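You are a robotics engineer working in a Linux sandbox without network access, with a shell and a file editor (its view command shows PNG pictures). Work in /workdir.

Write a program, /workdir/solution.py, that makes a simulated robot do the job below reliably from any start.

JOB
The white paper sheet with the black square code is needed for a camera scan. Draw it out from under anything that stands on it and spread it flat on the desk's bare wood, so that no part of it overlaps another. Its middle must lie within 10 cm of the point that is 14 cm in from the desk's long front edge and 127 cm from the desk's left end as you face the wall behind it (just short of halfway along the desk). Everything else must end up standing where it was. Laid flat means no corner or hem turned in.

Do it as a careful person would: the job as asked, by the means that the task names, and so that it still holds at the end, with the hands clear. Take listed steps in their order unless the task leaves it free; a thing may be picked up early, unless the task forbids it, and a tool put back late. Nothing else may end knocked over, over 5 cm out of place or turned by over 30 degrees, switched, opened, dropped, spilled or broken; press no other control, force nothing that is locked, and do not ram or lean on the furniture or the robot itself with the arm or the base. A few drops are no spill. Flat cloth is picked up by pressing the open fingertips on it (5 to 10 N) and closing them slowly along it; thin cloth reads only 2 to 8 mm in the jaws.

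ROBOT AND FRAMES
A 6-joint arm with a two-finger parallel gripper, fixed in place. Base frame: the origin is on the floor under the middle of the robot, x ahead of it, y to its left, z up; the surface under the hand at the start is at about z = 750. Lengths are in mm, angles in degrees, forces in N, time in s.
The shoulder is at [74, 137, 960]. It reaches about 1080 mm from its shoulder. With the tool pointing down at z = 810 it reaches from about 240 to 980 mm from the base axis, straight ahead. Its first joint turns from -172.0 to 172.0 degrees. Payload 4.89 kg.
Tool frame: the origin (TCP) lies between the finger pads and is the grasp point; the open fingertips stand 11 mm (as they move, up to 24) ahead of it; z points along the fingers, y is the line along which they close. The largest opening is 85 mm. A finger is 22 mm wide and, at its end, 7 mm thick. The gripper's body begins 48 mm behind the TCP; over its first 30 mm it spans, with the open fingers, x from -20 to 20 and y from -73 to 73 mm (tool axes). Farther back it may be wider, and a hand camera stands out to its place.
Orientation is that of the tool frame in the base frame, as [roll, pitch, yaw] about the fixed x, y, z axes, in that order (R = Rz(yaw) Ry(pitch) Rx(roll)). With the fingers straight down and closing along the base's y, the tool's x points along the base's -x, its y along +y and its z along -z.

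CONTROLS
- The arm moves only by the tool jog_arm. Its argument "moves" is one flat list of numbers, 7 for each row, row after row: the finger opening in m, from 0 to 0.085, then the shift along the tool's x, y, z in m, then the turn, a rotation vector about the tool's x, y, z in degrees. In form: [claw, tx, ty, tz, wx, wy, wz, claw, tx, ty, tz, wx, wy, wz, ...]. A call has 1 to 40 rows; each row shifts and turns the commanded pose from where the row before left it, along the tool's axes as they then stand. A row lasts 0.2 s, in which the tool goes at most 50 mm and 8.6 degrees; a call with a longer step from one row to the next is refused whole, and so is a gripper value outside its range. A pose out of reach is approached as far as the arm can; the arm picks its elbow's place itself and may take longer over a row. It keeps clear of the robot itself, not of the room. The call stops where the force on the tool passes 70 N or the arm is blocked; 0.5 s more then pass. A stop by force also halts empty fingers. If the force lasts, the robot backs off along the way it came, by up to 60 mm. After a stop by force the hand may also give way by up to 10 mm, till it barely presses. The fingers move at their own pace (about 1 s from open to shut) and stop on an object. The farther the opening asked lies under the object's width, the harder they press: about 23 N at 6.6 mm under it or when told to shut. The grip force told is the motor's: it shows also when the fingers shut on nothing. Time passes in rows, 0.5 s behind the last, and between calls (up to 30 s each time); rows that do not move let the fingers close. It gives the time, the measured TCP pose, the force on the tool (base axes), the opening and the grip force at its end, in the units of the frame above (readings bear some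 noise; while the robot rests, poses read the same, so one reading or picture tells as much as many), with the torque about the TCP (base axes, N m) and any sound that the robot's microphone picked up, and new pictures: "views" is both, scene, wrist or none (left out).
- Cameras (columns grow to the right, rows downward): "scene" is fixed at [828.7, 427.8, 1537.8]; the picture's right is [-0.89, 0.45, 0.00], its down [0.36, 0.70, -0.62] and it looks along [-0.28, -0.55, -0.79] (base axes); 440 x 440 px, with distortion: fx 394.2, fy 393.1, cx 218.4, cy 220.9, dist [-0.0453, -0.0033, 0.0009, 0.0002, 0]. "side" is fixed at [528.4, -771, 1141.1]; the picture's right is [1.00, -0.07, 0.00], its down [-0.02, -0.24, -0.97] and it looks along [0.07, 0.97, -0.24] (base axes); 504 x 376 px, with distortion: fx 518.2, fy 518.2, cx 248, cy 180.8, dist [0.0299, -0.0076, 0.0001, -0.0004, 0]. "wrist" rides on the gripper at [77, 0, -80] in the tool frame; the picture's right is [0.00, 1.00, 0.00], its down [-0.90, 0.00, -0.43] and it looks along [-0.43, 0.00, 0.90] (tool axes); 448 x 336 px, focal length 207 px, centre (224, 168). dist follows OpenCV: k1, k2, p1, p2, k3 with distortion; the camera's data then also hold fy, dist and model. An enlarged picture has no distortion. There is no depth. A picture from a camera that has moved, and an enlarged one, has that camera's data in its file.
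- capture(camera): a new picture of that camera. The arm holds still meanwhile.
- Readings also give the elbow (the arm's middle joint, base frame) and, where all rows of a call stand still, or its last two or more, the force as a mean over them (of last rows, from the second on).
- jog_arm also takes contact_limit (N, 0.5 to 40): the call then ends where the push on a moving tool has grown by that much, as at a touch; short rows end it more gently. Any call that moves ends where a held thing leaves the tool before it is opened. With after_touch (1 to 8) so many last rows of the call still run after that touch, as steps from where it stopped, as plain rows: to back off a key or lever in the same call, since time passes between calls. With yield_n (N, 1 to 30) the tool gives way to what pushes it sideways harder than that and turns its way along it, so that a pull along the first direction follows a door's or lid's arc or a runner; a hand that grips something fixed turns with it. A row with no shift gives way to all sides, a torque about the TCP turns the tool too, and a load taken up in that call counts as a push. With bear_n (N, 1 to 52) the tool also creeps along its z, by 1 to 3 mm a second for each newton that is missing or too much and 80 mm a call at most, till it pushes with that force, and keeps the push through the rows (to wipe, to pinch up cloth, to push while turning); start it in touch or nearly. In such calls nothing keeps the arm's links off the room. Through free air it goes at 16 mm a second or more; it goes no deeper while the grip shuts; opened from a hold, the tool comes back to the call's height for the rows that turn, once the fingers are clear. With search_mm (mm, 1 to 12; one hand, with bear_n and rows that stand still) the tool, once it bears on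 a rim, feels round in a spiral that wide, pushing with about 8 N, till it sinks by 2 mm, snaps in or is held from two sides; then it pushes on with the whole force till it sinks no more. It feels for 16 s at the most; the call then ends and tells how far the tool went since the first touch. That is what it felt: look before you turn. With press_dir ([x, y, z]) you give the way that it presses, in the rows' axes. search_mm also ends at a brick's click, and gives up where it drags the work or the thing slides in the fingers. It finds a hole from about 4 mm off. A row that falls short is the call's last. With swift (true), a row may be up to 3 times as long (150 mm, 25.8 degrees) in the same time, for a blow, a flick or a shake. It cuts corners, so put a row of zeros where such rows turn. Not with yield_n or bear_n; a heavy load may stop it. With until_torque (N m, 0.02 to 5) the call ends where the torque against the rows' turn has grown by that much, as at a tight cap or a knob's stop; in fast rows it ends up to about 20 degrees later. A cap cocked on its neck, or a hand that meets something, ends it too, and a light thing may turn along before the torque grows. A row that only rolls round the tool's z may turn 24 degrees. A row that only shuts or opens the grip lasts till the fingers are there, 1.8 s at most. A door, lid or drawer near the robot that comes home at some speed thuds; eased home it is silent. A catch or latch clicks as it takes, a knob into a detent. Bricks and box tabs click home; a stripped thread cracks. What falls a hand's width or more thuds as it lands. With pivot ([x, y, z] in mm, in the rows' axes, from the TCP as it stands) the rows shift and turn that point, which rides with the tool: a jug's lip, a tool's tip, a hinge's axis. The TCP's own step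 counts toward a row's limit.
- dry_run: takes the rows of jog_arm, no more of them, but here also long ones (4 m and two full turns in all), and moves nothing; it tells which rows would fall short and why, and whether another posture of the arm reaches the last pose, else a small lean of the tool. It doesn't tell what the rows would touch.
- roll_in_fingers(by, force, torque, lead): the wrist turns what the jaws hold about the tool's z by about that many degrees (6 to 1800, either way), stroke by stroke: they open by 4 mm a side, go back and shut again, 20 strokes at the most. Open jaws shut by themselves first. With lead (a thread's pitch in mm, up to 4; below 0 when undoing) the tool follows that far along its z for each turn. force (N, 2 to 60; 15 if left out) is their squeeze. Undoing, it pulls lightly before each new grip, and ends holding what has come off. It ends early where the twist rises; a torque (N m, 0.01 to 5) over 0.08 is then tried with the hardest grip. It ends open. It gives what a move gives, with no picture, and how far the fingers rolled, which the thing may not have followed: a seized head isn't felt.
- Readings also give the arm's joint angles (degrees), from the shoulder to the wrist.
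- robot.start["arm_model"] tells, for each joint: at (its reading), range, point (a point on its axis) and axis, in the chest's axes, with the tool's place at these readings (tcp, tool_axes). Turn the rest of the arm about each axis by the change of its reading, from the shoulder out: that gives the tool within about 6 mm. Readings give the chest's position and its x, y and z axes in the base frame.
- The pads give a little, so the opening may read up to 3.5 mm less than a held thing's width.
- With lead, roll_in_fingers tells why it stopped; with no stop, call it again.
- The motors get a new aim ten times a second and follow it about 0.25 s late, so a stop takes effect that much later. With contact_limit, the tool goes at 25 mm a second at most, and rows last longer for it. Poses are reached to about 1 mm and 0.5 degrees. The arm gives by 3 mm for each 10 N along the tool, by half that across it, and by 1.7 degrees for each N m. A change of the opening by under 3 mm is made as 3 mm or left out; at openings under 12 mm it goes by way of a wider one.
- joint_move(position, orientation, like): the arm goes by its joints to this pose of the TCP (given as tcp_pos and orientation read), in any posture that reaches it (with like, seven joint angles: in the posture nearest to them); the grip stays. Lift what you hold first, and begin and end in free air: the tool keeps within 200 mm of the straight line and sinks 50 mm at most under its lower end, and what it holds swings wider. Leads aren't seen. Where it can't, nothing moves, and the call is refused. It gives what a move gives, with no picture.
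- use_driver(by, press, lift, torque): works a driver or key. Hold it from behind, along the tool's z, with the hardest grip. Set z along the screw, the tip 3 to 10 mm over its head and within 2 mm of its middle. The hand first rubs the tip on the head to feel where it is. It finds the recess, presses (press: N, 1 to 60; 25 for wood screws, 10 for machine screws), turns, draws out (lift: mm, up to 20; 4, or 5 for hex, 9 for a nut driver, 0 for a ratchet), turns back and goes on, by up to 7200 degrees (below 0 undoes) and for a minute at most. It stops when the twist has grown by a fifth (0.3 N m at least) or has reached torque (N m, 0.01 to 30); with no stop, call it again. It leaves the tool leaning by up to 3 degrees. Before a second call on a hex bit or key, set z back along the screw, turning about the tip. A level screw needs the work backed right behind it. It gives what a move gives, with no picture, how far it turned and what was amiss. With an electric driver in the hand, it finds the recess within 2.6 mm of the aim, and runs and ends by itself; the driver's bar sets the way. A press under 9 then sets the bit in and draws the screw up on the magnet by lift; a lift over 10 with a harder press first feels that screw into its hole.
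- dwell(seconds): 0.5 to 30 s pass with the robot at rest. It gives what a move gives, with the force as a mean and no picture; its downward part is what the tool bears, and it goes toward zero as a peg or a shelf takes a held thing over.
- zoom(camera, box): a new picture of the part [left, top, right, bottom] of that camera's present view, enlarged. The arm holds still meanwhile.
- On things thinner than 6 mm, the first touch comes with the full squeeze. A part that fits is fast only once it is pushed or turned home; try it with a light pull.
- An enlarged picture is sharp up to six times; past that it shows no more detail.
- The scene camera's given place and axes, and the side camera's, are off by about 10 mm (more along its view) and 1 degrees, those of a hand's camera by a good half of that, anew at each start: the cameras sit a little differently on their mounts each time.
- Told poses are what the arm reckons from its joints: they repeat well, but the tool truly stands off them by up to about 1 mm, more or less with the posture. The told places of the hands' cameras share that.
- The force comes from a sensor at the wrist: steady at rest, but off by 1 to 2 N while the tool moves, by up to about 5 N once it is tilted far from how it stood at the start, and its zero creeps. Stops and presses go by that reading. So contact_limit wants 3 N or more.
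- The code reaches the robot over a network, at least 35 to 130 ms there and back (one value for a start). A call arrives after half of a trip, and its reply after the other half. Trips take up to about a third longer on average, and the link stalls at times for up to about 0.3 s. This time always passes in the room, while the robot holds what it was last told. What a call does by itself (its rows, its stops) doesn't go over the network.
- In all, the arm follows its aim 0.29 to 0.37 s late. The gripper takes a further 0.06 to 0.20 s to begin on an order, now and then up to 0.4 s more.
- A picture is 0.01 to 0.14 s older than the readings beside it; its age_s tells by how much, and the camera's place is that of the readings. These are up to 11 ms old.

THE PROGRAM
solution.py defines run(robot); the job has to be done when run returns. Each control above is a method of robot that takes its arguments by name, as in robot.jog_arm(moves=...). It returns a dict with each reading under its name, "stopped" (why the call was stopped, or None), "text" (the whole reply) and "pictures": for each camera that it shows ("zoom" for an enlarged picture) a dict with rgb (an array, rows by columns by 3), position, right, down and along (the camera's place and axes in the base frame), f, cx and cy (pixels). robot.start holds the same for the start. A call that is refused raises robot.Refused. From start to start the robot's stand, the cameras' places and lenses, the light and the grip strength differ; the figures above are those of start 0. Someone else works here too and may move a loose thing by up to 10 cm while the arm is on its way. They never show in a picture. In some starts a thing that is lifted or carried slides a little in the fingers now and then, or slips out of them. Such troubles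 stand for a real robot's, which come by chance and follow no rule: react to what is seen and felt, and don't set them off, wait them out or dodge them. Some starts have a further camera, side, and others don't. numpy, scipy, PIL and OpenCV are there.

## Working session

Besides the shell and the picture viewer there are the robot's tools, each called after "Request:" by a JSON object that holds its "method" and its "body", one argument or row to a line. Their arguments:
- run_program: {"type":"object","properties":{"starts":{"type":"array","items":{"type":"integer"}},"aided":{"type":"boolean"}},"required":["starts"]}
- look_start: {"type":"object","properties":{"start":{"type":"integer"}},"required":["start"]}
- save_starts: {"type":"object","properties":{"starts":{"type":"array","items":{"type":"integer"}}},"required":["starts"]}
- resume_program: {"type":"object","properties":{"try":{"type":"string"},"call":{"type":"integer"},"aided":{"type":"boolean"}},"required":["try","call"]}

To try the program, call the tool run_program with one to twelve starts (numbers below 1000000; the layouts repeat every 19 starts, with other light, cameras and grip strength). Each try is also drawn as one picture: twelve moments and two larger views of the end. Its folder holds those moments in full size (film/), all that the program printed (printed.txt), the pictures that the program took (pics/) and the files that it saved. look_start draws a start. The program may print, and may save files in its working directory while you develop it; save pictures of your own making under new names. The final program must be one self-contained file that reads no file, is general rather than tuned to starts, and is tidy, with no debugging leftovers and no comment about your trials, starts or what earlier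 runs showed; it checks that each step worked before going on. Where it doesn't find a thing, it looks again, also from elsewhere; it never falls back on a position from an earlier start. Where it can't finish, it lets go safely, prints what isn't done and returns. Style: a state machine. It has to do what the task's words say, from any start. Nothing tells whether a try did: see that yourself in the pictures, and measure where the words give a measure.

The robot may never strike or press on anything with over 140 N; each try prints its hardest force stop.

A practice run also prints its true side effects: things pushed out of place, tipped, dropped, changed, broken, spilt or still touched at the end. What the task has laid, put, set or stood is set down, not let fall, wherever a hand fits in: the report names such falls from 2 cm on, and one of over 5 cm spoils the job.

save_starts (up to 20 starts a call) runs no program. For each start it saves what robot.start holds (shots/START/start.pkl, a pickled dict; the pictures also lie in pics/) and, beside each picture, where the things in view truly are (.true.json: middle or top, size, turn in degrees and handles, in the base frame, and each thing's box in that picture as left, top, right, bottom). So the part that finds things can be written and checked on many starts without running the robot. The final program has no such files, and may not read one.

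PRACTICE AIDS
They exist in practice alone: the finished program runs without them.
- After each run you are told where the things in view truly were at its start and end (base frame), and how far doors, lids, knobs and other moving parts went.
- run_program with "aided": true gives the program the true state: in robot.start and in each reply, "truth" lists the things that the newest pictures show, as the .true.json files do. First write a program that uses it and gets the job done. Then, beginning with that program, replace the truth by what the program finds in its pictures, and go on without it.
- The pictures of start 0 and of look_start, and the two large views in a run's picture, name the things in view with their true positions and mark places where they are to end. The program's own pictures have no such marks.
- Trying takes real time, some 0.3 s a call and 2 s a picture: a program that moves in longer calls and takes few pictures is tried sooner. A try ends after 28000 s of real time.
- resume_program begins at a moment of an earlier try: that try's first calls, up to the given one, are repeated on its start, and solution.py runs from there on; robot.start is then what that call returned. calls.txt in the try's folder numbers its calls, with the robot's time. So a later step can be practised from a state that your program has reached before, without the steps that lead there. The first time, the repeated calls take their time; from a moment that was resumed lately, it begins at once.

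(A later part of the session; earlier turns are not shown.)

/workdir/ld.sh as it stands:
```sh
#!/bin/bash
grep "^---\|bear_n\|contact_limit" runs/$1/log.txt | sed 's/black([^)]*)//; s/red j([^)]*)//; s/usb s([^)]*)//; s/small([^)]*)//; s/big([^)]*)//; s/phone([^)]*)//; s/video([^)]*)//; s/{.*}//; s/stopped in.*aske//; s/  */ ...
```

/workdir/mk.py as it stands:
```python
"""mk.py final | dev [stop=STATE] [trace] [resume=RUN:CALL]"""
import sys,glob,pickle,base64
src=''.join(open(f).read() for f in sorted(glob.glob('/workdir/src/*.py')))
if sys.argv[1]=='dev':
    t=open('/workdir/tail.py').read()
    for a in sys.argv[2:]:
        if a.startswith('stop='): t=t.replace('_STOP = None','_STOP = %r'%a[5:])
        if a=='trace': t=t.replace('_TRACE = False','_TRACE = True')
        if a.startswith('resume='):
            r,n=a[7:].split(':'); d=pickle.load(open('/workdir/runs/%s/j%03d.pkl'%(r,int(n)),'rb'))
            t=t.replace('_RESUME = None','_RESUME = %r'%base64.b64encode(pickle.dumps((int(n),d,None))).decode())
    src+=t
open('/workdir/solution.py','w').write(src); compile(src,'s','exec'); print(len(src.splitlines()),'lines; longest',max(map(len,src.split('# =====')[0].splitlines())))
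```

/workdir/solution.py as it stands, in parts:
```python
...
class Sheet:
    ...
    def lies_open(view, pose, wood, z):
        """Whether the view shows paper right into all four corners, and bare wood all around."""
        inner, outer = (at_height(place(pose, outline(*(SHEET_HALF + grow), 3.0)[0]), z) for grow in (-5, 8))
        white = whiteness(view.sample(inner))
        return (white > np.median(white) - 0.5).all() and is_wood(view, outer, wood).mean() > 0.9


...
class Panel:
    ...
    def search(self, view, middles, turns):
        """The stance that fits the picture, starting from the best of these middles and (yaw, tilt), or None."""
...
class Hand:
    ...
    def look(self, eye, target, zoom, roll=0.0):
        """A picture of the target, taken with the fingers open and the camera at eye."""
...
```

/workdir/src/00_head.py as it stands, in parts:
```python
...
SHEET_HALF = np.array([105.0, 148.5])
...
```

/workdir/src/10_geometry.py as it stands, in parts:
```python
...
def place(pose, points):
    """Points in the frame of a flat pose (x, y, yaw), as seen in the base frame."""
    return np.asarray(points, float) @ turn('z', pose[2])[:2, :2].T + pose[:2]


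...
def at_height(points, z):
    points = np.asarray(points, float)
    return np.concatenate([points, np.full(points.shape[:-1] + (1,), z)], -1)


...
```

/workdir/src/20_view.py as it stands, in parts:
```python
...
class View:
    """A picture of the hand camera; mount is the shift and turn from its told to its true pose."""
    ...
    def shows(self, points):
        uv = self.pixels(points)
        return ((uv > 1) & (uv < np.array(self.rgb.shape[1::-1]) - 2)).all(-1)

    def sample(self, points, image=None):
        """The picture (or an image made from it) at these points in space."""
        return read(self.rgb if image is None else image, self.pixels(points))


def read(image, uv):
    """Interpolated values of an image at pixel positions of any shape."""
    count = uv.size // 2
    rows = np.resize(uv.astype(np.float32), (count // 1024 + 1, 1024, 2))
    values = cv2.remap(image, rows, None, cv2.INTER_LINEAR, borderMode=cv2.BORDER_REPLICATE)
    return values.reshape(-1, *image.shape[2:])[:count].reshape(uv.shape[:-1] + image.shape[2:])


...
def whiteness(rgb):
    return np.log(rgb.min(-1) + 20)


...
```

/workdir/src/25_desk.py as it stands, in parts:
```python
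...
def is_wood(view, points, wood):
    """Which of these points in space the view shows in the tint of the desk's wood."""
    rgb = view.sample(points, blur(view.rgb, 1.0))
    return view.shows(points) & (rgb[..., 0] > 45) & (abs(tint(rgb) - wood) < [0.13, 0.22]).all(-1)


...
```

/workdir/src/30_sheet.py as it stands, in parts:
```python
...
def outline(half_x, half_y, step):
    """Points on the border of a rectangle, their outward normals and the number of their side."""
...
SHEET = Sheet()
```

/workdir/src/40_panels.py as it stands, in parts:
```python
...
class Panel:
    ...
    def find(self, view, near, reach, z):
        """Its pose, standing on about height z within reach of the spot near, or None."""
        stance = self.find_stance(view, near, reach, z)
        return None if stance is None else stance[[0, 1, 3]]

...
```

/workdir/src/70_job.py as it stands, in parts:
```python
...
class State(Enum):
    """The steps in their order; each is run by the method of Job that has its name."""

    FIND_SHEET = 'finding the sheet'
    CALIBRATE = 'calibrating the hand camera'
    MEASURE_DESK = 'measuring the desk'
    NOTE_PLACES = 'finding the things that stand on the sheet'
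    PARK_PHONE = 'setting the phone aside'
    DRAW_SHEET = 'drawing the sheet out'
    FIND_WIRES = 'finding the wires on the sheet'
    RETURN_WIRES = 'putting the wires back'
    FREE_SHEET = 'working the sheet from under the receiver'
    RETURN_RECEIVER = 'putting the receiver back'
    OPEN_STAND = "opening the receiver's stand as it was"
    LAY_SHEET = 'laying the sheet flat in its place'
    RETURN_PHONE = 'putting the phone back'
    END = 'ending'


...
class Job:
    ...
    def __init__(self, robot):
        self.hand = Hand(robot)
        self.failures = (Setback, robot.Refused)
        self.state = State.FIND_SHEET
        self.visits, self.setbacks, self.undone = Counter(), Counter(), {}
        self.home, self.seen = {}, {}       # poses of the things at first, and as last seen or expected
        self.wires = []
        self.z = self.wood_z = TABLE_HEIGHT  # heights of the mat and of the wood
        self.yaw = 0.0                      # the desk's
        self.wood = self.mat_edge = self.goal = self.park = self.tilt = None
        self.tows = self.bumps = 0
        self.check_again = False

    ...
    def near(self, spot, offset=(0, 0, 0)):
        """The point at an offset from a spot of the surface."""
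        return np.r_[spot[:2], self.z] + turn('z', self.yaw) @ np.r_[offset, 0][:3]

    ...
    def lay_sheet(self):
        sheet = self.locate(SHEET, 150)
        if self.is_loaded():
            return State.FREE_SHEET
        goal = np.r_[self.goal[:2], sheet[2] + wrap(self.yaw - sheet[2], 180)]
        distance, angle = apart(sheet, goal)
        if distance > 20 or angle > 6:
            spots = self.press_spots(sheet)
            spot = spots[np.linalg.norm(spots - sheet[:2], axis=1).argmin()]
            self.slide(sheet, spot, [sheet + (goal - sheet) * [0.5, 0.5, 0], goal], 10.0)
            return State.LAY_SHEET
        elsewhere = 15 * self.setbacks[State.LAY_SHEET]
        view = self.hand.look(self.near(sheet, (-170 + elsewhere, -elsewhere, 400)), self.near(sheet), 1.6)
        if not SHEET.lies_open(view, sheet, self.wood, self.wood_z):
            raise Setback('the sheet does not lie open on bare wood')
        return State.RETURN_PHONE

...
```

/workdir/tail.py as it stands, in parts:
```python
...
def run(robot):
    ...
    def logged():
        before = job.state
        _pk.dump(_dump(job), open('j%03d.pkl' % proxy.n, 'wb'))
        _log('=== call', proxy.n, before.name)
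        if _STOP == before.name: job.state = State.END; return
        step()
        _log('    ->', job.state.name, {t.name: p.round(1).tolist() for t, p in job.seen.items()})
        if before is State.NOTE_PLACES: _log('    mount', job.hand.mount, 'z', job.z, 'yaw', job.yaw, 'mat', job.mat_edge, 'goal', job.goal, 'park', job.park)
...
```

```bash
cd /workdir && cat dev.py && cat > t30.py <<'E'
import re,sys,glob,pickle
exec(open('/workdir/dev.py').read())
for run in sorted(glob.glob('runs/04[56]_start*')+glob.glob('runs/054_start*')):
    name=run.split('/')[1]
    L=open(run+'/log.txt').read().splitlines()
    idx=[i for i,l in enumerate(L) if l.startswith('=== call') and 'LAY_SHEET' in l][-1]
    n0=int(L[idx].split()[2])
    j=pickle.load(open(run+'/j%03d.pkl'%n0,'rb'))
    out=[]
    pose=None
    for l in L[idx+1:]:
        if l.startswith('==='): break
        m=re.match(r'\s*(\d+) zoom',l)
        if m:
            pic=pickle.load(open(run+'/v%03d.pkl'%int(m.group(1)),'rb'))
            v=View(pic,j['mount'])
            if pose is None: pose=SHEET.find(v,j['seen']['sheet'],150,j['wood_z'])
            z=j['wood_z']
            inner, outer = (at_height(place(pose, outline(*(SHEET_HALF + grow), 3.0)[0]), z) for grow in (-5, 8))
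            white = whiteness(v.sample(inner))
            w=is_wood(v, outer, j['wood'])
            out.append('%s: dwhite %.2f wood %.3f shown %.2f'%(m.group(1),(white-np.median(white)).min(),w.mean(),v.shows(outer).mean()))
    print(name,'z %.1f'%j['wood_z'],' | '.join(out))
E
python t30.py
```

```text
import glob,pickle,time,sys
DEBUG=False
exec(''.join(open(f).read() for f in sorted(glob.glob('/workdir/src/*.py'))))
def P(run,n): return pickle.load(open(f'/workdir/runs/{run}/{n}.pkl','rb'))
def T(p,name):
    for t in p['truth']:
        if t['name']==name: return t
def sheet_truth(p):
    c=np.array(T(p,'marker sheet')['own_corners'])[:,:2]; d=c[3]-c[0]+c[2]-c[1]; e=c[0]-c[1]+c[3]-c[2]
    return np.r_[c.mean(0), np.degrees(np.arctan2(e[1],e[0]))-90]
S19=[0,1,2,3,4,6,9,11,12,13,15,18]
np.set_printoptions(precision=1,suppress=True,linewidth=200)
045_start0 z 750.5 261: dwhite -0.22 wood 1.000 shown 1.00 | 263: dwhite -0.25 wood 0.947 shown 1.00
045_start11 z 750.4 295: dwhite -0.29 wood 1.000 shown 1.00 | 297: dwhite -0.27 wood 0.992 shown 1.00
045_start13 z 750.7 262: dwhite -0.24 wood 1.000 shown 1.00 | 264: dwhite -0.24 wood 0.994 shown 1.00
045_start3 z 750.7 306: dwhite -0.22 wood 1.000 shown 1.00 | 308: dwhite -0.25 wood 0.950 shown 1.00
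045_start5 z 750.9 272: dwhite -0.29 wood 1.000 shown 1.00 | 274: dwhite -0.26 wood 0.992 shown 1.00
045_start7 z 750.9 295: dwhite -0.29 wood 1.000 shown 1.00 | 297: dwhite -0.29 wood 1.000 shown 1.00
046_start1 z 750.9 257: dwhite -0.36 wood 1.000 shown 1.00 | 259: dwhite -0.32 wood 1.000 shown 1.00
046_start2 z 751.3 237: dwhite -0.29 wood 1.000 shown 1.00 | 239: dwhite -0.24 wood 1.000 shown 1.00
046_start4 z 750.2 270: dwhite -0.32 wood 1.000 shown 1.00 | 272: dwhite -0.28 wood 0.972 shown 1.00
046_start6 z 750.7 240: dwhite -0.22 wood 1.000 shown 1.00 | 242: dwhite -0.23 wood 1.000 shown 1.00
046_start8 z 751.0 248: dwhite -0.23 wood 1.000 shown 1.00 | 250: dwhite -0.23 wood 0.944 shown 1.00
046_start9 z 750.3 238: dwhite -1.72 wood 0.958 shown 1.00 | 240: dwhite -0.40 wood 0.989 shown 1.00
054_start10 z 751.0 287: dwhite -0.28 wood 1.000 shown 1.00 | 289: dwhite -0.24 wood 0.953 shown 1.00
054_start12 z 750.7 275: dwhite -0.26 wood 1.000 shown 1.00 | 277: dwhite -0.26 wood 1.000 shown 1.00
054_start14 z 750.1 238: dwhite -0.26 wood 1.000 shown 1.00 | 240: dwhite -0.24 wood 0.994 shown 1.00
054_start15 z 750.7 237: dwhite -0.35 wood 1.000 shown 1.00 | 239: dwhite -0.30 wood 0.972 shown 1.00
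054_start16 z 750.9 284: dwhite -0.26 wood 1.000 shown 1.00 | 286: dwhite -0.26 wood 0.983 shown 1.00
054_start17 z 751.0 252: dwhite -0.32 wood 1.000 shown 1.00 | 254: dwhite -0.27 wood 0.992 shown 1.00
```

```bash
cd /workdir && cp -r src old/src_054 && python - <<'E'
import re
p='src/70_job.py'; s=open(p).read()
old="""        elsewhere = 15 * self.setbacks[State.LAY_SHEET]
        view = self.hand.look(self.near(sheet, (-170 + elsewhere, -elsewhere, 400)), self.near(sheet), 1.6)
        if not SHEET.lies_open(view, sheet, self.wood, self.wood_z):
"""
new="""        slanting = (-300, -40 - 15 * self.setbacks[State.LAY_SHEET], 330)   # so that a raised corner shows
        view = self.hand.look(self.near(sheet, slanting), self.near(sheet), SHEET.zoom)
        if not SHEET.lies_open(view, sheet, self.wood, self.wood_z):
"""
assert old in s; s=s.replace(old,new)
old="        self.failures = (Setback, robot.Refused)\n"
new="        self.failures = (Setback, robot.Refused, ValueError)   # the last from a fit to a useless picture\n"
assert old in s; s=s.replace(old,new)
open(p,'w').write(s)
E
python mk.py final; python - <<'E'
import ast,re,collections
src=open('/workdir/solution.py').read()
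t=ast.parse(src)
names=collections.Counter(re.findall(r'[A-Za-z_][A-Za-z_0-9]*',re.sub(r'#.*','',src)))
defs=set()
for n in ast.walk(t):
    if isinstance(n,(ast.FunctionDef,ast.ClassDef)): defs.add(n.name)
    if isinstance(n,ast.Name) and isinstance(n.ctx,ast.Store): defs.add(n.id)
    if isinstance(n,ast.Attribute) and isinstance(n.ctx,ast.Store): defs.add(n.attr)
    if isinstance(n,ast.alias): defs.add(n.asname or n.name)
print('used once:',sorted(d for d in defs if names[d]<2))
print([l for l in src.splitlines() if re.search(r'\bopen\(|truth|pickle|DEBUG|trial run|start \d',l)])
E
python -m pyflakes solution.py 2>&1 | head
```

```text
1238 lines; longest 113
used once: ['calibrate', 'draw_sheet', 'find_sheet', 'find_wires', 'free_sheet', 'lay_sheet', 'measure_desk', 'note_places', 'open_stand', 'park_phone', 'return_phone', 'return_receiver', 'return_wires']
[]
python3.13: No module named pyflakes
```

Request:
{"method": "run_program", "body": {
  "starts": [120,241,363,484,609,730]
}}

```text
start 120: the program ran to its end; ended at 439 s after 254 calls; force stops 0; side effects: none; picture: runs/055_start120/film.png
truly, at the start (base frame, mm): marker sheet middle [917.0, 63.0, 753.0], its own corners [[877.0, 240.0, 753.0], [763.0, -34.0, 753.0], [957.0, -115.0, 753.0], [1071.0, 160.0, 754.0]], 100% lying open; desk front strip top [600.0, -320.0, 750.0], turned -90.0 degrees
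truly, at the end (base frame, mm): marker sheet middle [613.0, -34.0, 750.0], its own corners [[505.0, 113.0, 753.0], [510.0, -184.0, 750.0], [720.0, -180.0, 750.0], [715.0, 117.0, 750.0]], 100% lying open; desk front strip top [600.0, -320.0, 750.0], turned -90.0 degrees; lock nut middle [856.0, -106.0, 877.0], turned -90.0 degrees; aisle side propeller middle [850.0, -90.0, 870.0], turned -90.0 degrees; aisle side small motor middle [856.0, -106.0, 857.0], turned to -0.0 degrees (shut 0.0, open 360.0); phone middle [935.0, 33.0, 828.0], turned -94.0 degrees; inner whip aerial middle [968.0, 143.0, 874.0], turned to -0.2 degrees (shut 0.0, open 75.0); receiver power button middle [947.0, 123.0, 825.0], slid to -0.0 (shut 0.0, open 1.0); receiver search button middle [942.0, 122.0, 811.0], slid to -0.0 (shut 0.0, open 1.0); receiver band button middle [938.0, 122.0, 798.0], slid to -0.0 (shut 0.0, open 1.0); propeller nut middle [1034.0, 64.0, 911.0], turned -90.0 degrees; receiver channel button middle [934.0, 122.0, 784.0], slid to -0.0 (shut 0.0, open 1.0); receiver record button middle [930.0, 122.0, 770.0], slid to -0.0 (shut 0.0, open 1.0); outer whip aerial middle [968.0, 220.0, 877.0], turned to -0.2 degrees (shut 0.0, open 75.0); phone stand middle [969.0, 31.0, 784.0], turned to 43.7 degrees (shut 0.0, open 44.0); cream flight battery middle [983.0, -90.0, 881.0], turned -90.0 degrees
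truly, parts that move: aisle side small motor turns from 0 (shut) to 360 (open) degrees: 0 at the start, 0 to 0 on the way, -0 at the end; battery strap turns from 0 (shut) to 150 (open) degrees: -0 at the start, -0 to -0 on the way, -0 at the end; inner whip aerial turns from 0 (shut) to 75 (open) degrees: -0 at the start, -0.2 to -0 on the way, -0.2 at the end; phone stand turns from 0 (shut) to 44 (open) degrees: 44 at the start, 43.6 to 44 on the way, 43.7 at the end; outer small motor turns from 0 (shut) to 360 (open) degrees: -0 at the start, -0 to -0 on the way, 0 at the end; receiver power button slides from 0 (shut) to 1 (open) mm: -0 at the start, -0 to -0 on the way, -0 at the end; receiver search button slides from 0 (shut) to 1 (open) mm: -0 at the start, -0 to -0 on the way, -0 at the end; receiver band button slides from 0 (shut) to 1 (open) mm: -0 at the start, -0 to -0 on the way, -0 at the end
Done: the sheet lies flat in its place and the other things are back where they were.

start 241: the program ran to its end; ended at 633 s after 349 calls; force stops 0; side effects: black jumper was pushed out of place; picture: runs/055_start241/film.png
truly, at the start (base frame, mm): marker sheet middle [917.0, -37.0, 753.0], its own corners [[877.0, 140.0, 753.0], [763.0, -134.0, 753.0], [957.0, -215.0, 753.0], [1071.0, 60.0, 754.0]], 100% lying open; desk front strip top [600.0, -420.0, 750.0], turned -90.0 degrees; propeller nut middle [659.0, 297.0, 907.0], turned -90.0 degrees; aisle side heavy motor middle [659.0, 297.0, 860.0], turned to -0.0 degrees (shut 0.0, open 360.0); usb stick middle [844.0, 195.0, 758.0], turned -4.0 degrees
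truly, at the end (base frame, mm): marker sheet middle [613.0, -130.0, 750.0], its own corners [[508.0, 17.0, 755.0], [509.0, -280.0, 750.0], [719.0, -278.0, 750.0], [718.0, 19.0, 750.0]], 100% lying open; desk front strip top [600.0, -420.0, 750.0], turned -90.0 degrees; lock nut middle [856.0, -206.0, 877.0], turned -90.0 degrees; aisle side propeller middle [850.0, -190.0, 870.0], turned -90.0 degrees; aisle side small motor middle [856.0, -206.0, 857.0], turned to 0.0 degrees (shut 0.0, open 360.0); phone middle [935.0, -66.0, 830.0], turned -93.0 degrees; inner whip aerial middle [961.0, 22.0, 874.0], turned to -0.4 degrees (shut 0.0, open 75.0); receiver power button middle [938.0, 3.0, 825.0], slid to -0.0 (shut 0.0, open 1.0); receiver search button middle [934.0, 3.0, 811.0], slid to -0.0 (shut 0.0, open 1.0); receiver band button middle [930.0, 3.0, 798.0], slid to -0.0 (shut 0.0, open 1.0); receiver channel button middle [925.0, 4.0, 784.0], slid to -0.0 (shut 0.0, open 1.0); outer whip aerial middle [966.0, 98.0, 877.0], turned to -0.6 degrees (shut 0.0, open 75.0); receiver record button middle [921.0, 4.0, 770.0], slid to -0.0 (shut 0.0, open 1.0); propeller nut middle [1034.0, -36.0, 911.0], turned -90.0 degrees; black jumper wire middle [917.0, -75.0, 755.0]; video receiver middle [941.0, 65.0, 793.0], turned -93.0 degrees
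truly, parts that move: aisle side heavy motor turns from 0 (shut) to 360 (open) degrees: -0 at the start, -0 to -0 on the way, 0 at the end; aisle side small motor turns from 0 (shut) to 360 (open) degrees: 0 at the start, 0 to 0 on the way, 0 at the end; battery strap turns from 0 (shut) to 150 (open) degrees: -0 at the start, -0 to -0 on the way, -0 at the end; phone stand turns from 0 (shut) to 44 (open) degrees: 44 at the start, 43.6 to 44 on the way, 43.6 at the end; outer small motor turns from 0 (shut) to 360 (open) degrees: -0 at the start, -0 to -0 on the way, -0 at the end; inner whip aerial turns from 0 (shut) to 75 (open) degrees: -0 at the start, -0.4 to -0 on the way, -0.4 at the end; receiver power button slides from 0 (shut) to 1 (open) mm: -0 at the start, -0 to -0 on the way, -0 at the end; receiver search button slides from 0 (shut) to 1 (open) mm: -0 at the start, -0 to -0 on the way, -0 at the end
Setback in putting the wires back: a wire is not in sight.
Setback in putting the wires back: a wire is not in sight.
Setback in putting the wires back: a wire is not in sight.
Setback in putting the wires back: a wire is not in sight.
Setback in putting the wires back: a wire is not in sight.
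Setback in putting the wires back: a wire is not in sight.
Not done: putting the wires back (a wire is not in sight).

start 363: the program ran to its end; ended at 466 s after 284 calls; force stops 0; side effects: none; picture: runs/055_start363/film.png
truly, at the start (base frame, mm): marker sheet middle [917.0, 13.0, 753.0], its own corners [[877.0, 190.0, 753.0], [763.0, -84.0, 753.0], [957.0, -165.0, 753.0], [1071.0, 110.0, 754.0]], 100% lying open; desk front strip top [600.0, -370.0, 750.0], turned -90.0 degrees
truly, at the end (base frame, mm): marker sheet middle [614.0, -81.0, 750.0], its own corners [[510.0, 68.0, 750.0], [508.0, -229.0, 750.0], [718.0, -230.0, 750.0], [720.0, 67.0, 750.0]], 100% lying open; desk front strip top [600.0, -370.0, 750.0], turned -90.0 degrees; lock nut middle [856.0, -156.0, 877.0], turned -90.0 degrees; aisle side propeller middle [850.0, -140.0, 870.0], turned -90.0 degrees; aisle side small motor middle [856.0, -156.0, 857.0], turned to 0.0 degrees (shut 0.0, open 360.0); phone middle [937.0, -18.0, 828.0], turned -93.0 degrees; inner whip aerial middle [963.0, 85.0, 874.0], turned to -0.3 degrees (shut 0.0, open 75.0); receiver power button middle [940.0, 65.0, 825.0], slid to -0.0 (shut 0.0, open 1.0); receiver search button middle [936.0, 65.0, 811.0], slid to -0.0 (shut 0.0, open 1.0); receiver band button middle [932.0, 65.0, 798.0], slid to -0.0 (shut 0.0, open 1.0); receiver channel button middle [928.0, 65.0, 784.0], slid to -0.0 (shut 0.0, open 1.0); propeller nut middle [1034.0, 14.0, 911.0], turned -90.0 degrees; outer whip aerial middle [965.0, 161.0, 877.0], turned to -0.3 degrees (shut 0.0, open 75.0); receiver record button middle [924.0, 65.0, 770.0], slid to -0.0 (shut 0.0, open 1.0); cream flight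 battery middle [983.0, -140.0, 881.0], turned -90.0 degrees; phone stand middle [973.0, -20.0, 785.0], turned to 44.0 degrees (shut 0.0, open 44.0)
truly, parts that move: aisle side small motor turns from 0 (shut) to 360 (open) degrees: 0 at the start, 0 to 0 on the way, 0 at the end; battery strap turns from 0 (shut) to 150 (open) degrees: -0 at the start, -0 to -0 on the way, -0 at the end; phone stand turns from 0 (shut) to 44 (open) degrees: 44 at the start, 43.8 to 44 on the way, 44 at the end; inner whip aerial turns from 0 (shut) to 75 (open) degrees: -0 at the start, -0.3 to -0 on the way, -0.3 at the end; outer small motor turns from 0 (shut) to 360 (open) degrees: -0 at the start, -0 to -0 on the way, -0 at the end; receiver power button slides from 0 (shut) to 1 (open) mm: -0 at the start, -0 to -0 on the way, -0 at the end; receiver search button slides from 0 (shut) to 1 (open) mm: -0 at the start, -0 to -0 on the way, -0 at the end; receiver band button slides from 0 (shut) to 1 (open) mm: -0 at the start, -0 to -0 on the way, -0 at the end
The phone has slipped; taking a new hold.
The phone has slipped; taking a new hold.
Done: the sheet lies flat in its place and the other things are back where they were.

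start 484: the program ran to its end; ended at 447 s after 258 calls; force stops 0; side effects: none; picture: runs/055_start484/film.png
truly, at the start (base frame, mm): marker sheet middle [917.0, 63.0, 753.0], its own corners [[877.0, 240.0, 753.0], [763.0, -34.0, 753.0], [957.0, -115.0, 753.0], [1071.0, 160.0, 754.0]], 100% lying open; desk front strip top [600.0, -320.0, 750.0], turned -90.0 degrees; propeller nut middle [659.0, 397.0, 907.0], turned -90.0 degrees; aisle side heavy motor middle [659.0, 397.0, 860.0], turned to -0.0 degrees (shut 0.0, open 360.0)
truly, at the end (base frame, mm): marker sheet middle [613.0, -31.0, 750.0], its own corners [[508.0, 117.0, 751.0], [509.0, -180.0, 750.0], [719.0, -178.0, 750.0], [718.0, 119.0, 750.0]], 100% lying open; desk front strip top [600.0, -320.0, 750.0], turned -90.0 degrees; lock nut middle [856.0, -106.0, 877.0], turned -90.0 degrees; aisle side propeller middle [850.0, -90.0, 870.0], turned -90.0 degrees; aisle side small motor middle [856.0, -106.0, 857.0], turned to 0.0 degrees (shut 0.0, open 360.0); phone middle [939.0, 32.0, 828.0], turned -94.0 degrees; inner whip aerial middle [960.0, 133.0, 874.0], turned to -0.3 degrees (shut 0.0, open 75.0); receiver power button middle [937.0, 114.0, 825.0], slid to -0.0 (shut 0.0, open 1.0); receiver search button middle [933.0, 114.0, 811.0], slid to -0.0 (shut 0.0, open 1.0); receiver band button middle [929.0, 114.0, 798.0], slid to -0.0 (shut 0.0, open 1.0); receiver channel button middle [924.0, 115.0, 784.0], slid to -0.0 (shut 0.0, open 1.0); propeller nut middle [1034.0, 64.0, 911.0], turned -90.0 degrees; receiver record button middle [920.0, 115.0, 770.0], slid to -0.0 (shut 0.0, open 1.0); outer whip aerial middle [965.0, 209.0, 877.0], turned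 to -0.2 degrees (shut 0.0, open 75.0); cream flight battery middle [983.0, -90.0, 881.0], turned -90.0 degrees; phone stand middle [974.0, 30.0, 785.0], turned to 44.0 degrees (shut 0.0, open 44.0)
truly, parts that move: aisle side heavy motor turns from 0 (shut) to 360 (open) degrees: -0 at the start, -0 to -0 on the way, 0 at the end; aisle side small motor turns from 0 (shut) to 360 (open) degrees: 0 at the start, 0 to 0 on the way, 0 at the end; battery strap turns from 0 (shut) to 150 (open) degrees: -0 at the start, -0 to -0 on the way, -0 at the end; outer small motor turns from 0 (shut) to 360 (open) degrees: -0 at the start, -0 to -0 on the way, -0 at the end; phone stand turns from 0 (shut) to 44 (open) degrees: 44 at the start, 43.8 to 44 on the way, 44 at the end; inner whip aerial turns from 0 (shut) to 75 (open) degrees: -0 at the start, -0.3 to -0 on the way, -0.3 at the end; receiver power button slides from 0 (shut) to 1 (open) mm: -0 at the start, -0 to -0 on the way, -0 at the end; receiver search button slides from 0 (shut) to 1 (open) mm: -0 at the start, -0 to -0 on the way, -0 at the end
The phone has slipped; taking a new hold.
Done: the sheet lies flat in its place and the other things are back where they were.

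start 609: the program ran to its end; ended at 416 s after 257 calls; force stops 0; side effects: none; picture: runs/055_start609/film.png
truly, at the start (base frame, mm): marker sheet middle [917.0, -37.0, 753.0], its own corners [[877.0, 140.0, 753.0], [763.0, -134.0, 753.0], [957.0, -215.0, 753.0], [1071.0, 59.0, 754.0]], 100% lying open; desk front strip top [600.0, -420.0, 750.0], turned -90.0 degrees; propeller nut middle [659.0, 297.0, 907.0], turned -90.0 degrees; aisle side heavy motor middle [659.0, 297.0, 860.0], turned to -0.0 degrees (shut 0.0, open 360.0); usb stick middle [844.0, 194.0, 758.0], turned -4.0 degrees; outer whip aerial middle [961.0, 107.0, 877.0], turned to -0.0 degrees (shut 0.0, open 75.0); inner whip aerial middle [962.0, 31.0, 875.0], turned to -0.0 degrees (shut 0.0, open 75.0); video receiver middle [938.0, 72.0, 793.0], turned -89.0 degrees; heavy drone middle [1020.0, 325.0, 952.0], turned -90.0 degrees
truly, at the end (base frame, mm): marker sheet middle [615.0, -132.0, 750.0], its own corners [[510.0, 17.0, 750.0], [510.0, -280.0, 750.0], [720.0, -280.0, 750.0], [720.0, 17.0, 750.0]], 100% lying open; desk front strip top [600.0, -420.0, 750.0], turned -90.0 degrees; lock nut middle [856.0, -206.0, 877.0], turned -90.0 degrees; aisle side propeller middle [850.0, -190.0, 870.0], turned -90.0 degrees; aisle side small motor middle [856.0, -206.0, 857.0], turned to -0.0 degrees (shut 0.0, open 360.0); phone middle [935.0, -67.0, 828.0], turned -93.0 degrees; inner whip aerial middle [962.0, 34.0, 874.0], turned to -0.3 degrees (shut 0.0, open 75.0); receiver power button middle [938.0, 15.0, 825.0], slid to -0.0 (shut 0.0, open 1.0); receiver search button middle [934.0, 15.0, 811.0], slid to -0.0 (shut 0.0, open 1.0); receiver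 band button middle [930.0, 15.0, 798.0], slid to -0.0 (shut 0.0, open 1.0); receiver channel button middle [926.0, 15.0, 784.0], slid to -0.0 (shut 0.0, open 1.0); propeller nut middle [1034.0, -36.0, 911.0], turned -90.0 degrees; receiver record button middle [922.0, 16.0, 770.0], slid to -0.0 (shut 0.0, open 1.0); outer whip aerial middle [966.0, 110.0, 877.0], turned to -0.3 degrees (shut 0.0, open 75.0); phone stand middle [970.0, -69.0, 784.0], turned to 43.6 degrees (shut 0.0, open 44.0); cream flight battery middle [984.0, -191.0, 881.0], turned -90.0 degrees
truly, parts that move: aisle side heavy motor turns from 0 (shut) to 360 (open) degrees: -0 at the start, -0 to -0 on the way, -0 at the end; outer whip aerial turns from 0 (shut) to 75 (open) degrees: -0 at the start, -0.3 to -0 on the way, -0.3 at the end; inner whip aerial turns from 0 (shut) to 75 (open) degrees: -0 at the start, -0.3 to -0 on the way, -0.3 at the end; aisle side small motor turns from 0 (shut) to 360 (open) degrees: 0 at the start, 0 to 0 on the way, -0 at the end; battery strap turns from 0 (shut) to 150 (open) degrees: -0 at the start, -0 to -0 on the way, -0 at the end; outer small motor turns from 0 (shut) to 360 (open) degrees: -0 at the start, -0 to -0 on the way, -0 at the end; phone stand turns from 0 (shut) to 44 (open) degrees: 44 at the start, 43.6 to 44 on the way, 43.6 at the end; receiver power button slides from 0 (shut) to 1 (open) mm: -0 at the start, -0 to -0 on the way, -0 at the end
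The phone has slipped; taking a new hold.
Done: the sheet lies flat in its place and the other things are back where they were.

start 730: the program ran to its end; ended at 401 s after 244 calls; force stops 0; side effects: none; picture: runs/055_start730/film.png
truly, at the start (base frame, mm): marker sheet middle [917.0, 13.0, 753.0], its own corners [[877.0, 190.0, 753.0], [763.0, -84.0, 753.0], [957.0, -165.0, 753.0], [1071.0, 110.0, 754.0]], 100% lying open; desk front strip top [600.0, -370.0, 750.0], turned -90.0 degrees; lock nut middle [857.0, -156.0, 877.0], turned -90.0 degrees; flight pack middle [760.0, -582.0, 768.0], turned -97.0 degrees; aisle side propeller middle [851.0, -140.0, 870.0], turned -90.0 degrees; aisle side small motor middle [857.0, -156.0, 857.0], turned to 0.0 degrees (shut 0.0, open 360.0)
truly, at the end (base frame, mm): marker sheet middle [615.0, -82.0, 750.0], its own corners [[511.0, 67.0, 750.0], [509.0, -229.0, 750.0], [719.0, -231.0, 750.0], [721.0, 66.0, 750.0]], 100% lying open; desk front strip top [600.0, -370.0, 750.0], turned -90.0 degrees; lock nut middle [856.0, -156.0, 877.0], turned -90.0 degrees; aisle side propeller middle [850.0, -140.0, 870.0], turned -90.0 degrees; aisle side small motor middle [856.0, -156.0, 857.0], turned to -0.0 degrees (shut 0.0, open 360.0); phone middle [934.0, -18.0, 828.0], turned -93.0 degrees; inner whip aerial middle [963.0, 86.0, 875.0], turned to -0.2 degrees (shut 0.0, open 75.0); receiver power button middle [941.0, 66.0, 825.0], slid to -0.0 (shut 0.0, open 1.0); receiver search button middle [937.0, 66.0, 811.0], slid to -0.0 (shut 0.0, open 1.0); receiver band button middle [934.0, 66.0, 797.0], slid to -0.0 (shut 0.0, open 1.0); receiver channel button middle [930.0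, 66.0, 784.0], slid to -0.0 (shut 0.0, open 1.0); propeller nut middle [1034.0, 14.0, 911.0], turned -90.0 degrees; outer whip aerial middle [964.0, 163.0, 877.0], turned to -0.2 degrees (shut 0.0, open 75.0); receiver record button middle [926.0, 66.0, 770.0], slid to -0.0 (shut 0.0, open 1.0); phone stand middle [970.0, -19.0, 785.0], turned to 43.8 degrees (shut 0.0, open 44.0); cream flight battery middle [984.0, -140.0, 881.0], turned -90.0 degrees
truly, parts that move: aisle side small motor turns from 0 (shut) to 360 (open) degrees: 0 at the start, 0 to 0 on the way, -0 at the end; battery strap turns from 0 (shut) to 150 (open) degrees: -0 at the start, -0 to -0 on the way, -0 at the end; receiver search button slides from 0 (shut) to 1 (open) mm: -0 at the start, -0 to -0 on the way, -0 at the end; receiver band button slides from 0 (shut) to 1 (open) mm: -0 at the start, -0 to -0 on the way, -0 at the end; outer small motor turns from 0 (shut) to 360 (open) degrees: -0 at the start, -0 to -0 on the way, -0 at the end; phone stand turns from 0 (shut) to 44 (open) degrees: 44 at the start, 43.6 to 44 on the way, 43.8 at the end; inner whip aerial turns from 0 (shut) to 75 (open) degrees: -0 at the start, -0.2 to -0 on the way, -0.2 at the end; receiver record button slides from 0 (shut) to 1 (open) mm: -0 at the start, -0 to -0 on the way, -0 at the end
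Done: the sheet lies flat in its place and the other things are back where they were.
```

```bash
cd /workdir; ls runs/055_start241 runs/055_start241/pics | head -120 | tr '\n' ' '; echo; sed -n 64,190p runs/055_start241/calls.txt | cut -c1-110 | awk 'NR<=3 || /zoom|capture/'
```

```text
runs/055_start241: calls.txt film film.png pics printed.txt solution.py  runs/055_start241/pics: 000_scene.json 000_scene.png 000_side.json 000_side.png 000_wrist.json 000_wrist.png 002_wrist.json 002_wrist.png 006_zoom.json 006_zoom.png 011_zoom.json 011_zoom.png 013_zoom.json 013_zoom.png 016_zoom.json 016_zoom.png 018_zoom.json 018_zoom.png 021_wrist.json 021_wrist.png 023_zoom.json 023_zoom.png 026_zoom.json 026_zoom.png 028_zoom.json 028_zoom.png 030_zoom.json 030_zoom.png 033_zoom.json 033_zoom.png 035_zoom.json 035_zoom.png 040_zoom.json 040_zoom.png 042_zoom.json 042_zoom.png 046_wrist.json 046_wrist.png 048_wrist.json 048_wrist.png 050_wrist.json 050_wrist.png 053_wrist.json 053_wrist.png 055_wrist.json 055_wrist.png 058_wrist.json 058_wrist.png 060_wrist.json 060_wrist.png 063_wrist.json 063_wrist.png 065_wrist.json 065_wrist.png 068_wrist.json 068_wrist.png 070_wrist.json 070_wrist.png 074_wrist.json 074_wrist.png 080_zoom.json 080_zoom.png 086_zoom.json 086_zoom.png 104_zoom.json 104_zoom.png 115_zoom.json 115_zoom.png 117_zoom.json 117_zoom.png 119_zoom.json 119_zoom.png 154_zoom.json 154_zoom.png 156_zoom.json 156_zoom.png 159_zoom.json 159_zoom.png 161_zoom.json 161_zoom.png 177_zoom.json 177_zoom.png 179_zoom.json 179_zoom.png 182_zoom.json 182_zoom.png 184_zoom.json 184_zoom.png 200_zoom.json 200_zoom.png 202_zoom.json 202_zoom.png 204_zoom.json 204_zoom.png 206_zoom.json 206_zoom.png 209_zoom.json 209_zoom.png 211_zoom.json 211_zoom.png 213_zoom.json 213_zoom.png 215_zoom.json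 215_zoom.png 217_zoom.json 217_zoom.png 219_zoom.json 219_zoom.png 222_zoom.json 222_zoom.png 224_zoom.json 
64 103.1 s jog_arm
65 104.1 s jog_arm
66 104.2 s zoom
70 113.1 s zoom
85 140.4 s zoom
94 154.9 s zoom
96 157.4 s zoom
98 158.9 s zoom
127 220.2 s zoom
129 222.8 s zoom
131 226.9 s zoom
133 229.7 s zoom
147 264.4 s zoom
149 267.0 s zoom
151 271.3 s zoom
153 274.2 s zoom
167 308.9 s zoom
169 311.4 s zoom
171 315.7 s zoom
173 318.5 s zoom
175 321.2 s zoom
177 325.3 s zoom
179 327.9 s zoom
181 330.8 s zoom
183 335.0 s zoom
185 337.6 s zoom
187 340.2 s zoom
189 344.4 s zoom
```

View /workdir/runs/055_start241/film.png

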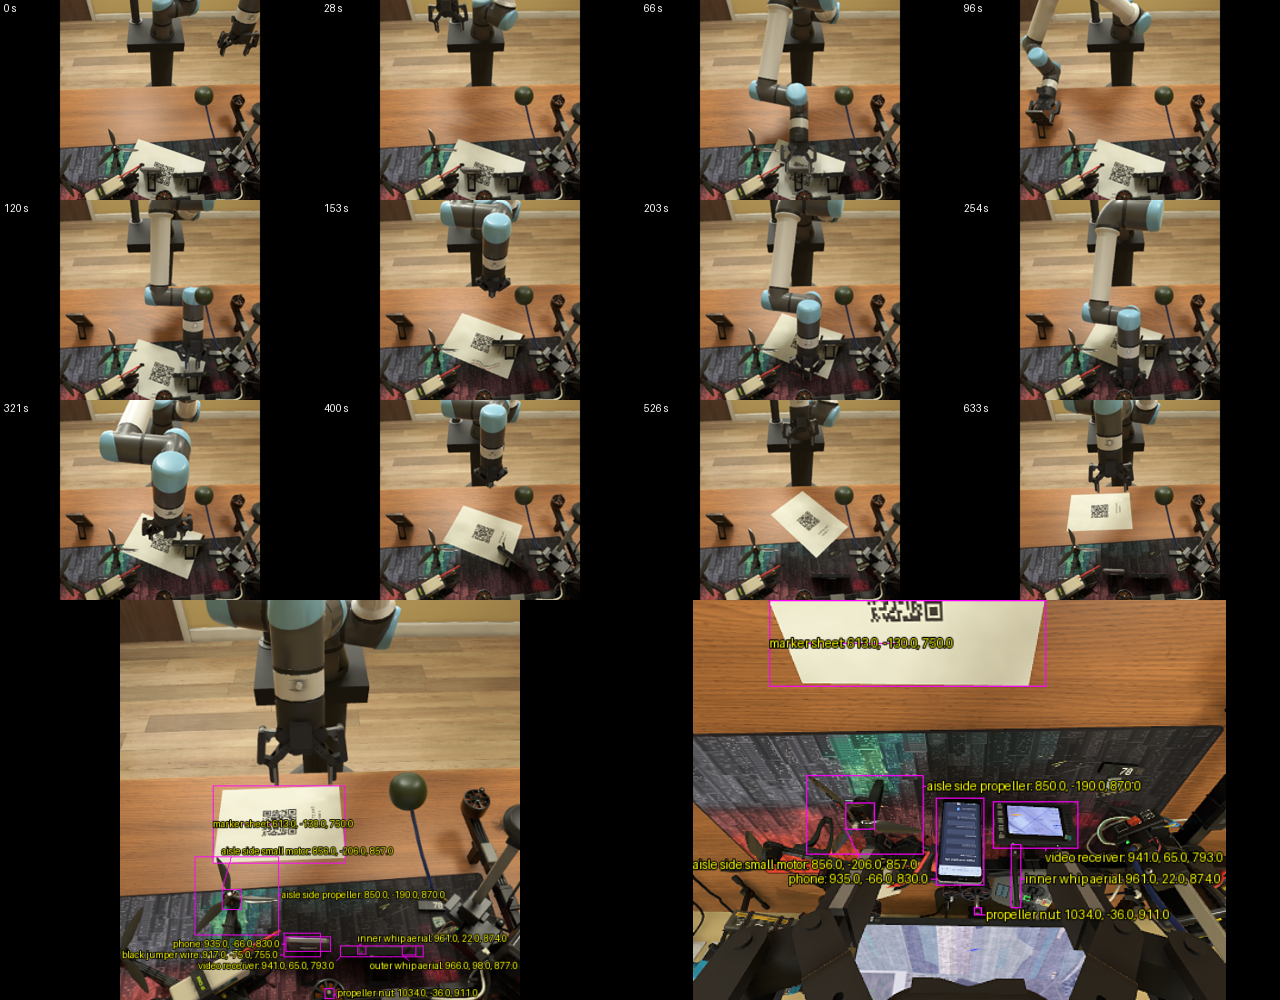

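```bash
cd /workdir && python - <<'E'
from PIL import Image
ims=[Image.open(f'runs/055_start241/pics/{n}_zoom.png').convert('RGB') for n in ('117','119','154','156','177','200')]
print(ims[0].size)
w,h=ims[0].size
M=Image.new('RGB',(3*w,2*h))
for i,im in enumerate(ims): M.paste(im,((i%3)*w,(i//3)*h))
M=M.resize((int(3*w*1500/(3*w)),int(2*h*1500/(3*w))),Image.LANCZOS)
M.save('pics/w241.png')
E
```

```text
(448, 336)
```

View /workdir/pics/w241.png

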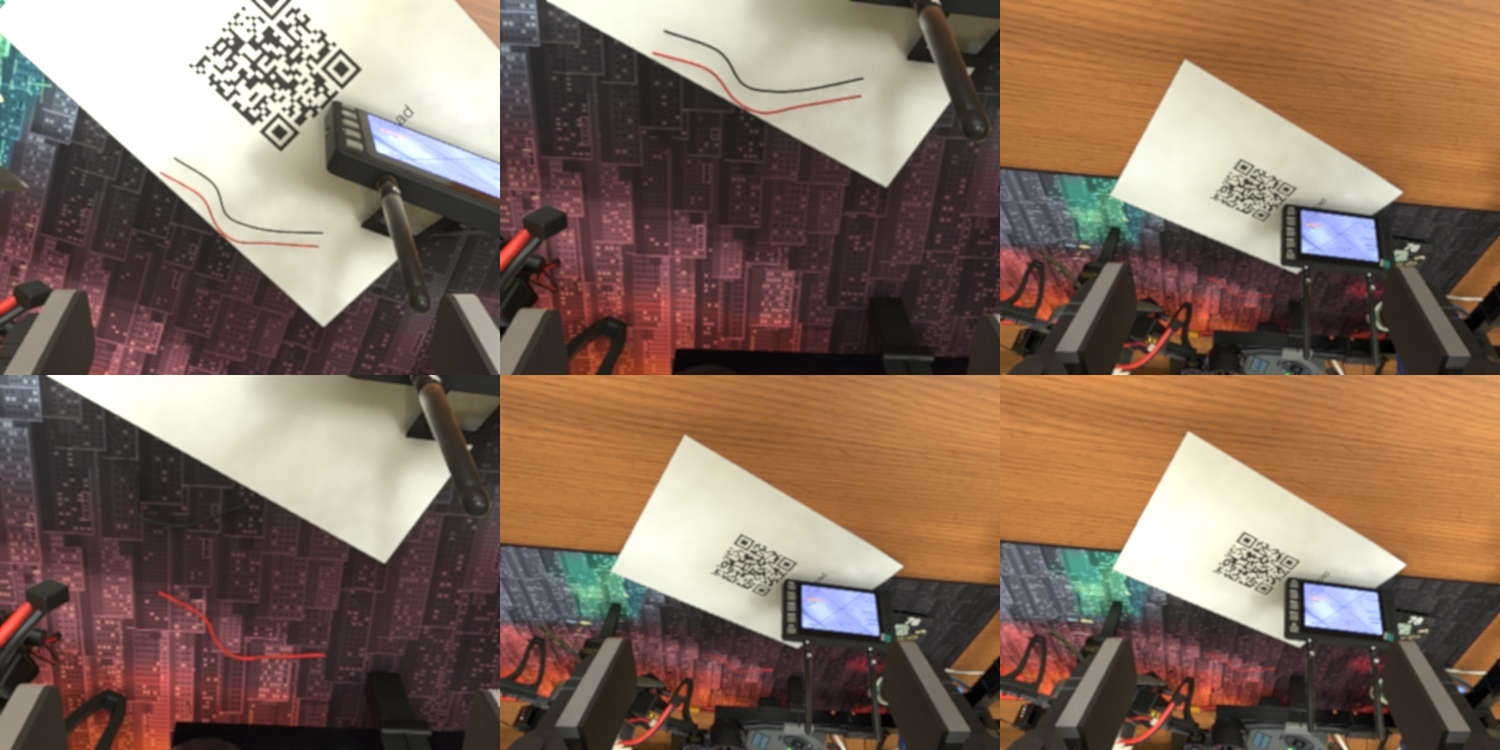

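```bash
cd /workdir && python mk.py dev trace stop=FREE_SHEET
```

```text
1315 lines; longest 113
```

Request:
{"method": "run_program", "body": {
  "starts": [241],
  "aided": true
}}

```text
start 241: the program ran to its end; ended at 316 s after 171 calls; force stops 0; side effects: phone was pushed out of place; picture: runs/056_start241/film.png
truly, at the start (base frame, mm): marker sheet middle [917.0, -37.0, 753.0], its own corners [[877.0, 140.0, 753.0], [763.0, -134.0, 753.0], [957.0, -215.0, 753.0], [1071.0, 60.0, 754.0]], 100% lying open; desk front strip top [600.0, -420.0, 750.0], turned -90.0 degrees; propeller nut middle [659.0, 297.0, 907.0], turned -90.0 degrees; aisle side heavy motor middle [659.0, 297.0, 860.0], turned to -0.0 degrees (shut 0.0, open 360.0); usb stick middle [844.0, 195.0, 758.0], turned -4.0 degrees
truly, at the end (base frame, mm): marker sheet middle [782.0, -34.0, 752.0], its own corners [[756.0, 146.0, 753.0], [622.0, -118.0, 750.0], [809.0, -214.0, 753.0], [943.0, 51.0, 753.0]], 100% lying open; desk front strip top [600.0, -420.0, 750.0], turned -90.0 degrees; inner whip aerial middle [833.0, 31.0, 875.0], turned to -0.2 degrees (shut 0.0, open 75.0); propeller nut middle [1034.0, -36.0, 911.0], turned -90.0 degrees; inner heavy motor middle [1034.0, -36.0, 864.0], turned to 0.0 degrees (shut 0.0, open 360.0); receiver power button middle [809.0, 12.0, 825.0], slid to -0.0 (shut 0.0, open 1.0); outer whip aerial middle [838.0, 107.0, 877.0], turned to -0.2 degrees (shut 0.0, open 75.0); receiver search button middle [805.0, 12.0, 811.0], slid to -0.0 (shut 0.0, open 1.0); receiver band button middle [801.0, 13.0, 798.0], slid to -0.0 (shut 0.0, open 1.0); inner small motor middle [1071.0, -82.0, 857.0], turned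 to -0.0 degrees (shut 0.0, open 360.0); lock nut middle [856.0, -206.0, 877.0], turned -90.0 degrees; aisle side propeller middle [850.0, -190.0, 870.0], turned -90.0 degrees; video receiver middle [813.0, 74.0, 793.0], turned -94.0 degrees; receiver stand middle [852.0, 71.0, 770.0], turned to 58.0 degrees (shut 0.0, open 58.0); aisle side small motor middle [856.0, -206.0, 857.0], turned to -0.0 degrees (shut 0.0, open 360.0); black jumper wire middle [997.0, -20.0, 755.0]
truly, parts that move: aisle side heavy motor turns from 0 (shut) to 360 (open) degrees: -0 at the start, -0 to -0 on the way, 0 at the end; aisle side small motor turns from 0 (shut) to 360 (open) degrees: 0 at the start, 0 to 0 on the way, -0 at the end; battery strap turns from 0 (shut) to 150 (open) degrees: -0 at the start, -0 to -0 on the way, -0 at the end; phone stand turns from 0 (shut) to 44 (open) degrees: 44 at the start, 43.8 to 44 on the way, 43.8 at the end; outer small motor turns from 0 (shut) to 360 (open) degrees: -0 at the start, -0 to -0 on the way, -0 at the end; inner whip aerial turns from 0 (shut) to 75 (open) degrees: -0 at the start, -0.2 to -0 on the way, -0.2 at the end; receiver power button slides from 0 (shut) to 1 (open) mm: -0 at the start, -0 to -0 on the way, -0 at the end; receiver search button slides from 0 (shut) to 1 (open) mm: -0 at the start, -0 to -0 on the way, -0 at the end
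Setback in putting the wires back: a wire is not in sight.
Setback in putting the wires back: a wire is not in sight.
Done: the sheet lies flat in its place and the other things are back where they were.
```

```bash
cd /workdir; cat > wr.sh <<'E'
#!/bin/bash
python - "$@" <<'P'
import sys,re
for run in sys.argv[1:]:
    print('##',run); on=False
    for l in open(f'/workdir/runs/{run}/log.txt'):
        if l.startswith('==='): on='RETURN_WIRES' in l
        if on and ('bear_n' in l or 'zoom' in l or 'contact_limit' in l):
            m=re.match(r'\s*(\d+) \S+ jog \[(.*?)\] \[(.*?)\] F \[(.*?)\] op (\S+)',l); w=' '.join(re.findall(r'(?:black|red j)\(.*?\)',l))
            if m:
                p=[float(x) for x in m.group(2).split(',')]; f=[float(x) for x in m.group(4).split(',')]
                if 'bear_n' in l: print(m.group(1),'%.1f,%.1f,%.1f F%.0f,%.0f,%.0f'%(*p,*f),'op',m.group(5),w)
            else: print('   see',w)
P
E
chmod +x wr.sh; ./wr.sh 056_start241
```

```text
## 056_start241
   see black(876,-28,754) red j(887,-31,754)
103 891.8,-22.6,778.7 F-0,-0,3 op 20.0 red j(887,-31,754) black(876,-28,754)
104 914.6,-21.6,778.7 F-1,-0,1 op 20.0 red j(903,-29,754) black(896,-27,754)
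108 907.8,-22.7,778.6 F-0,0,4 op 20.0 red j(903,-29,754) black(896,-27,754)
109 930.4,-22.0,778.7 F-2,0,2 op 20.0 red j(915,-28,754) black(907,-25,754)
113 923.7,-21.6,778.6 F0,0,4 op 20.0 red j(915,-28,754) black(907,-25,754)
114 947.7,-20.5,778.7 F-1,-0,3 op 20.0 red j(930,-26,754) black(917,-24,754)
118 927.6,-20.9,779.4 F-2,1,4 op 20.0 red j(931,-26,754) black(917,-24,754)
119 947.4,-19.9,779.2 F-2,1,2 op 20.0 red j(943,-27,754) black(917,-24,754)
120 965.6,-20.2,778.8 F-3,1,2 op 20.0 red j(963,-27,754) black(917,-24,754)
121 986.1,-19.9,778.7 F-3,2,2 op 20.0 red j(985,-27,754) black(917,-24,754)
122 1006.3,-19.9,778.3 F-4,1,2 op 20.0 red j(1006,-27,754) black(917,-24,754)
   see black(917,-24,754)
   see black(917,-24,754) red j(1006,-27,754)
   see black(917,-24,754) red j(1006,-27,754)
   see black(917,-24,754) red j(1006,-27,754)
138 932.7,-20.6,779.6 F-1,1,4 op 20.0 black(917,-24,754) red j(1006,-27,754)
139 950.5,-20.6,779.9 F-3,1,2 op 20.0 black(917,-24,754) red j(1006,-27,754)
140 967.5,-19.1,779.0 F-4,1,4 op 20.0 red j(1006,-27,754) black(917,-24,754)
141 988.3,-20.0,779.0 F-3,0,2 op 20.0 red j(1006,-27,754) black(917,-24,754)
142 1006.2,-20.3,778.5 F-4,1,2 op 20.0 red j(1006,-27,754) black(917,-24,754)
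   see black(917,-24,754)
   see black(917,-24,754) red j(1006,-27,754)
   see black(917,-24,754) red j(1006,-27,754)
   see black(917,-24,754) red j(1006,-27,754)
158 926.7,-20.2,780.6 F-2,1,4 op 20.4 black(917,-24,755) red j(1006,-27,754)
159 945.9,-19.9,780.2 F-4,0,3 op 20.4 black(935,-22,754) red j(1006,-27,754)
160 966.4,-19.8,780.0 F-3,2,2 op 20.4 black(957,-22,754) red j(1006,-27,754)
161 985.2,-20.3,779.4 F-4,1,3 op 20.4 black(976,-21,754) red j(1006,-27,754)
162 1006.5,-20.0,778.6 F-5,2,4 op 20.4 red j(1007,-27,754) black(997,-20,755)
   see 
   see black(997,-20,755) red j(1007,-27,754)
   see black(997,-20,755) red j(1007,-27,754)
```

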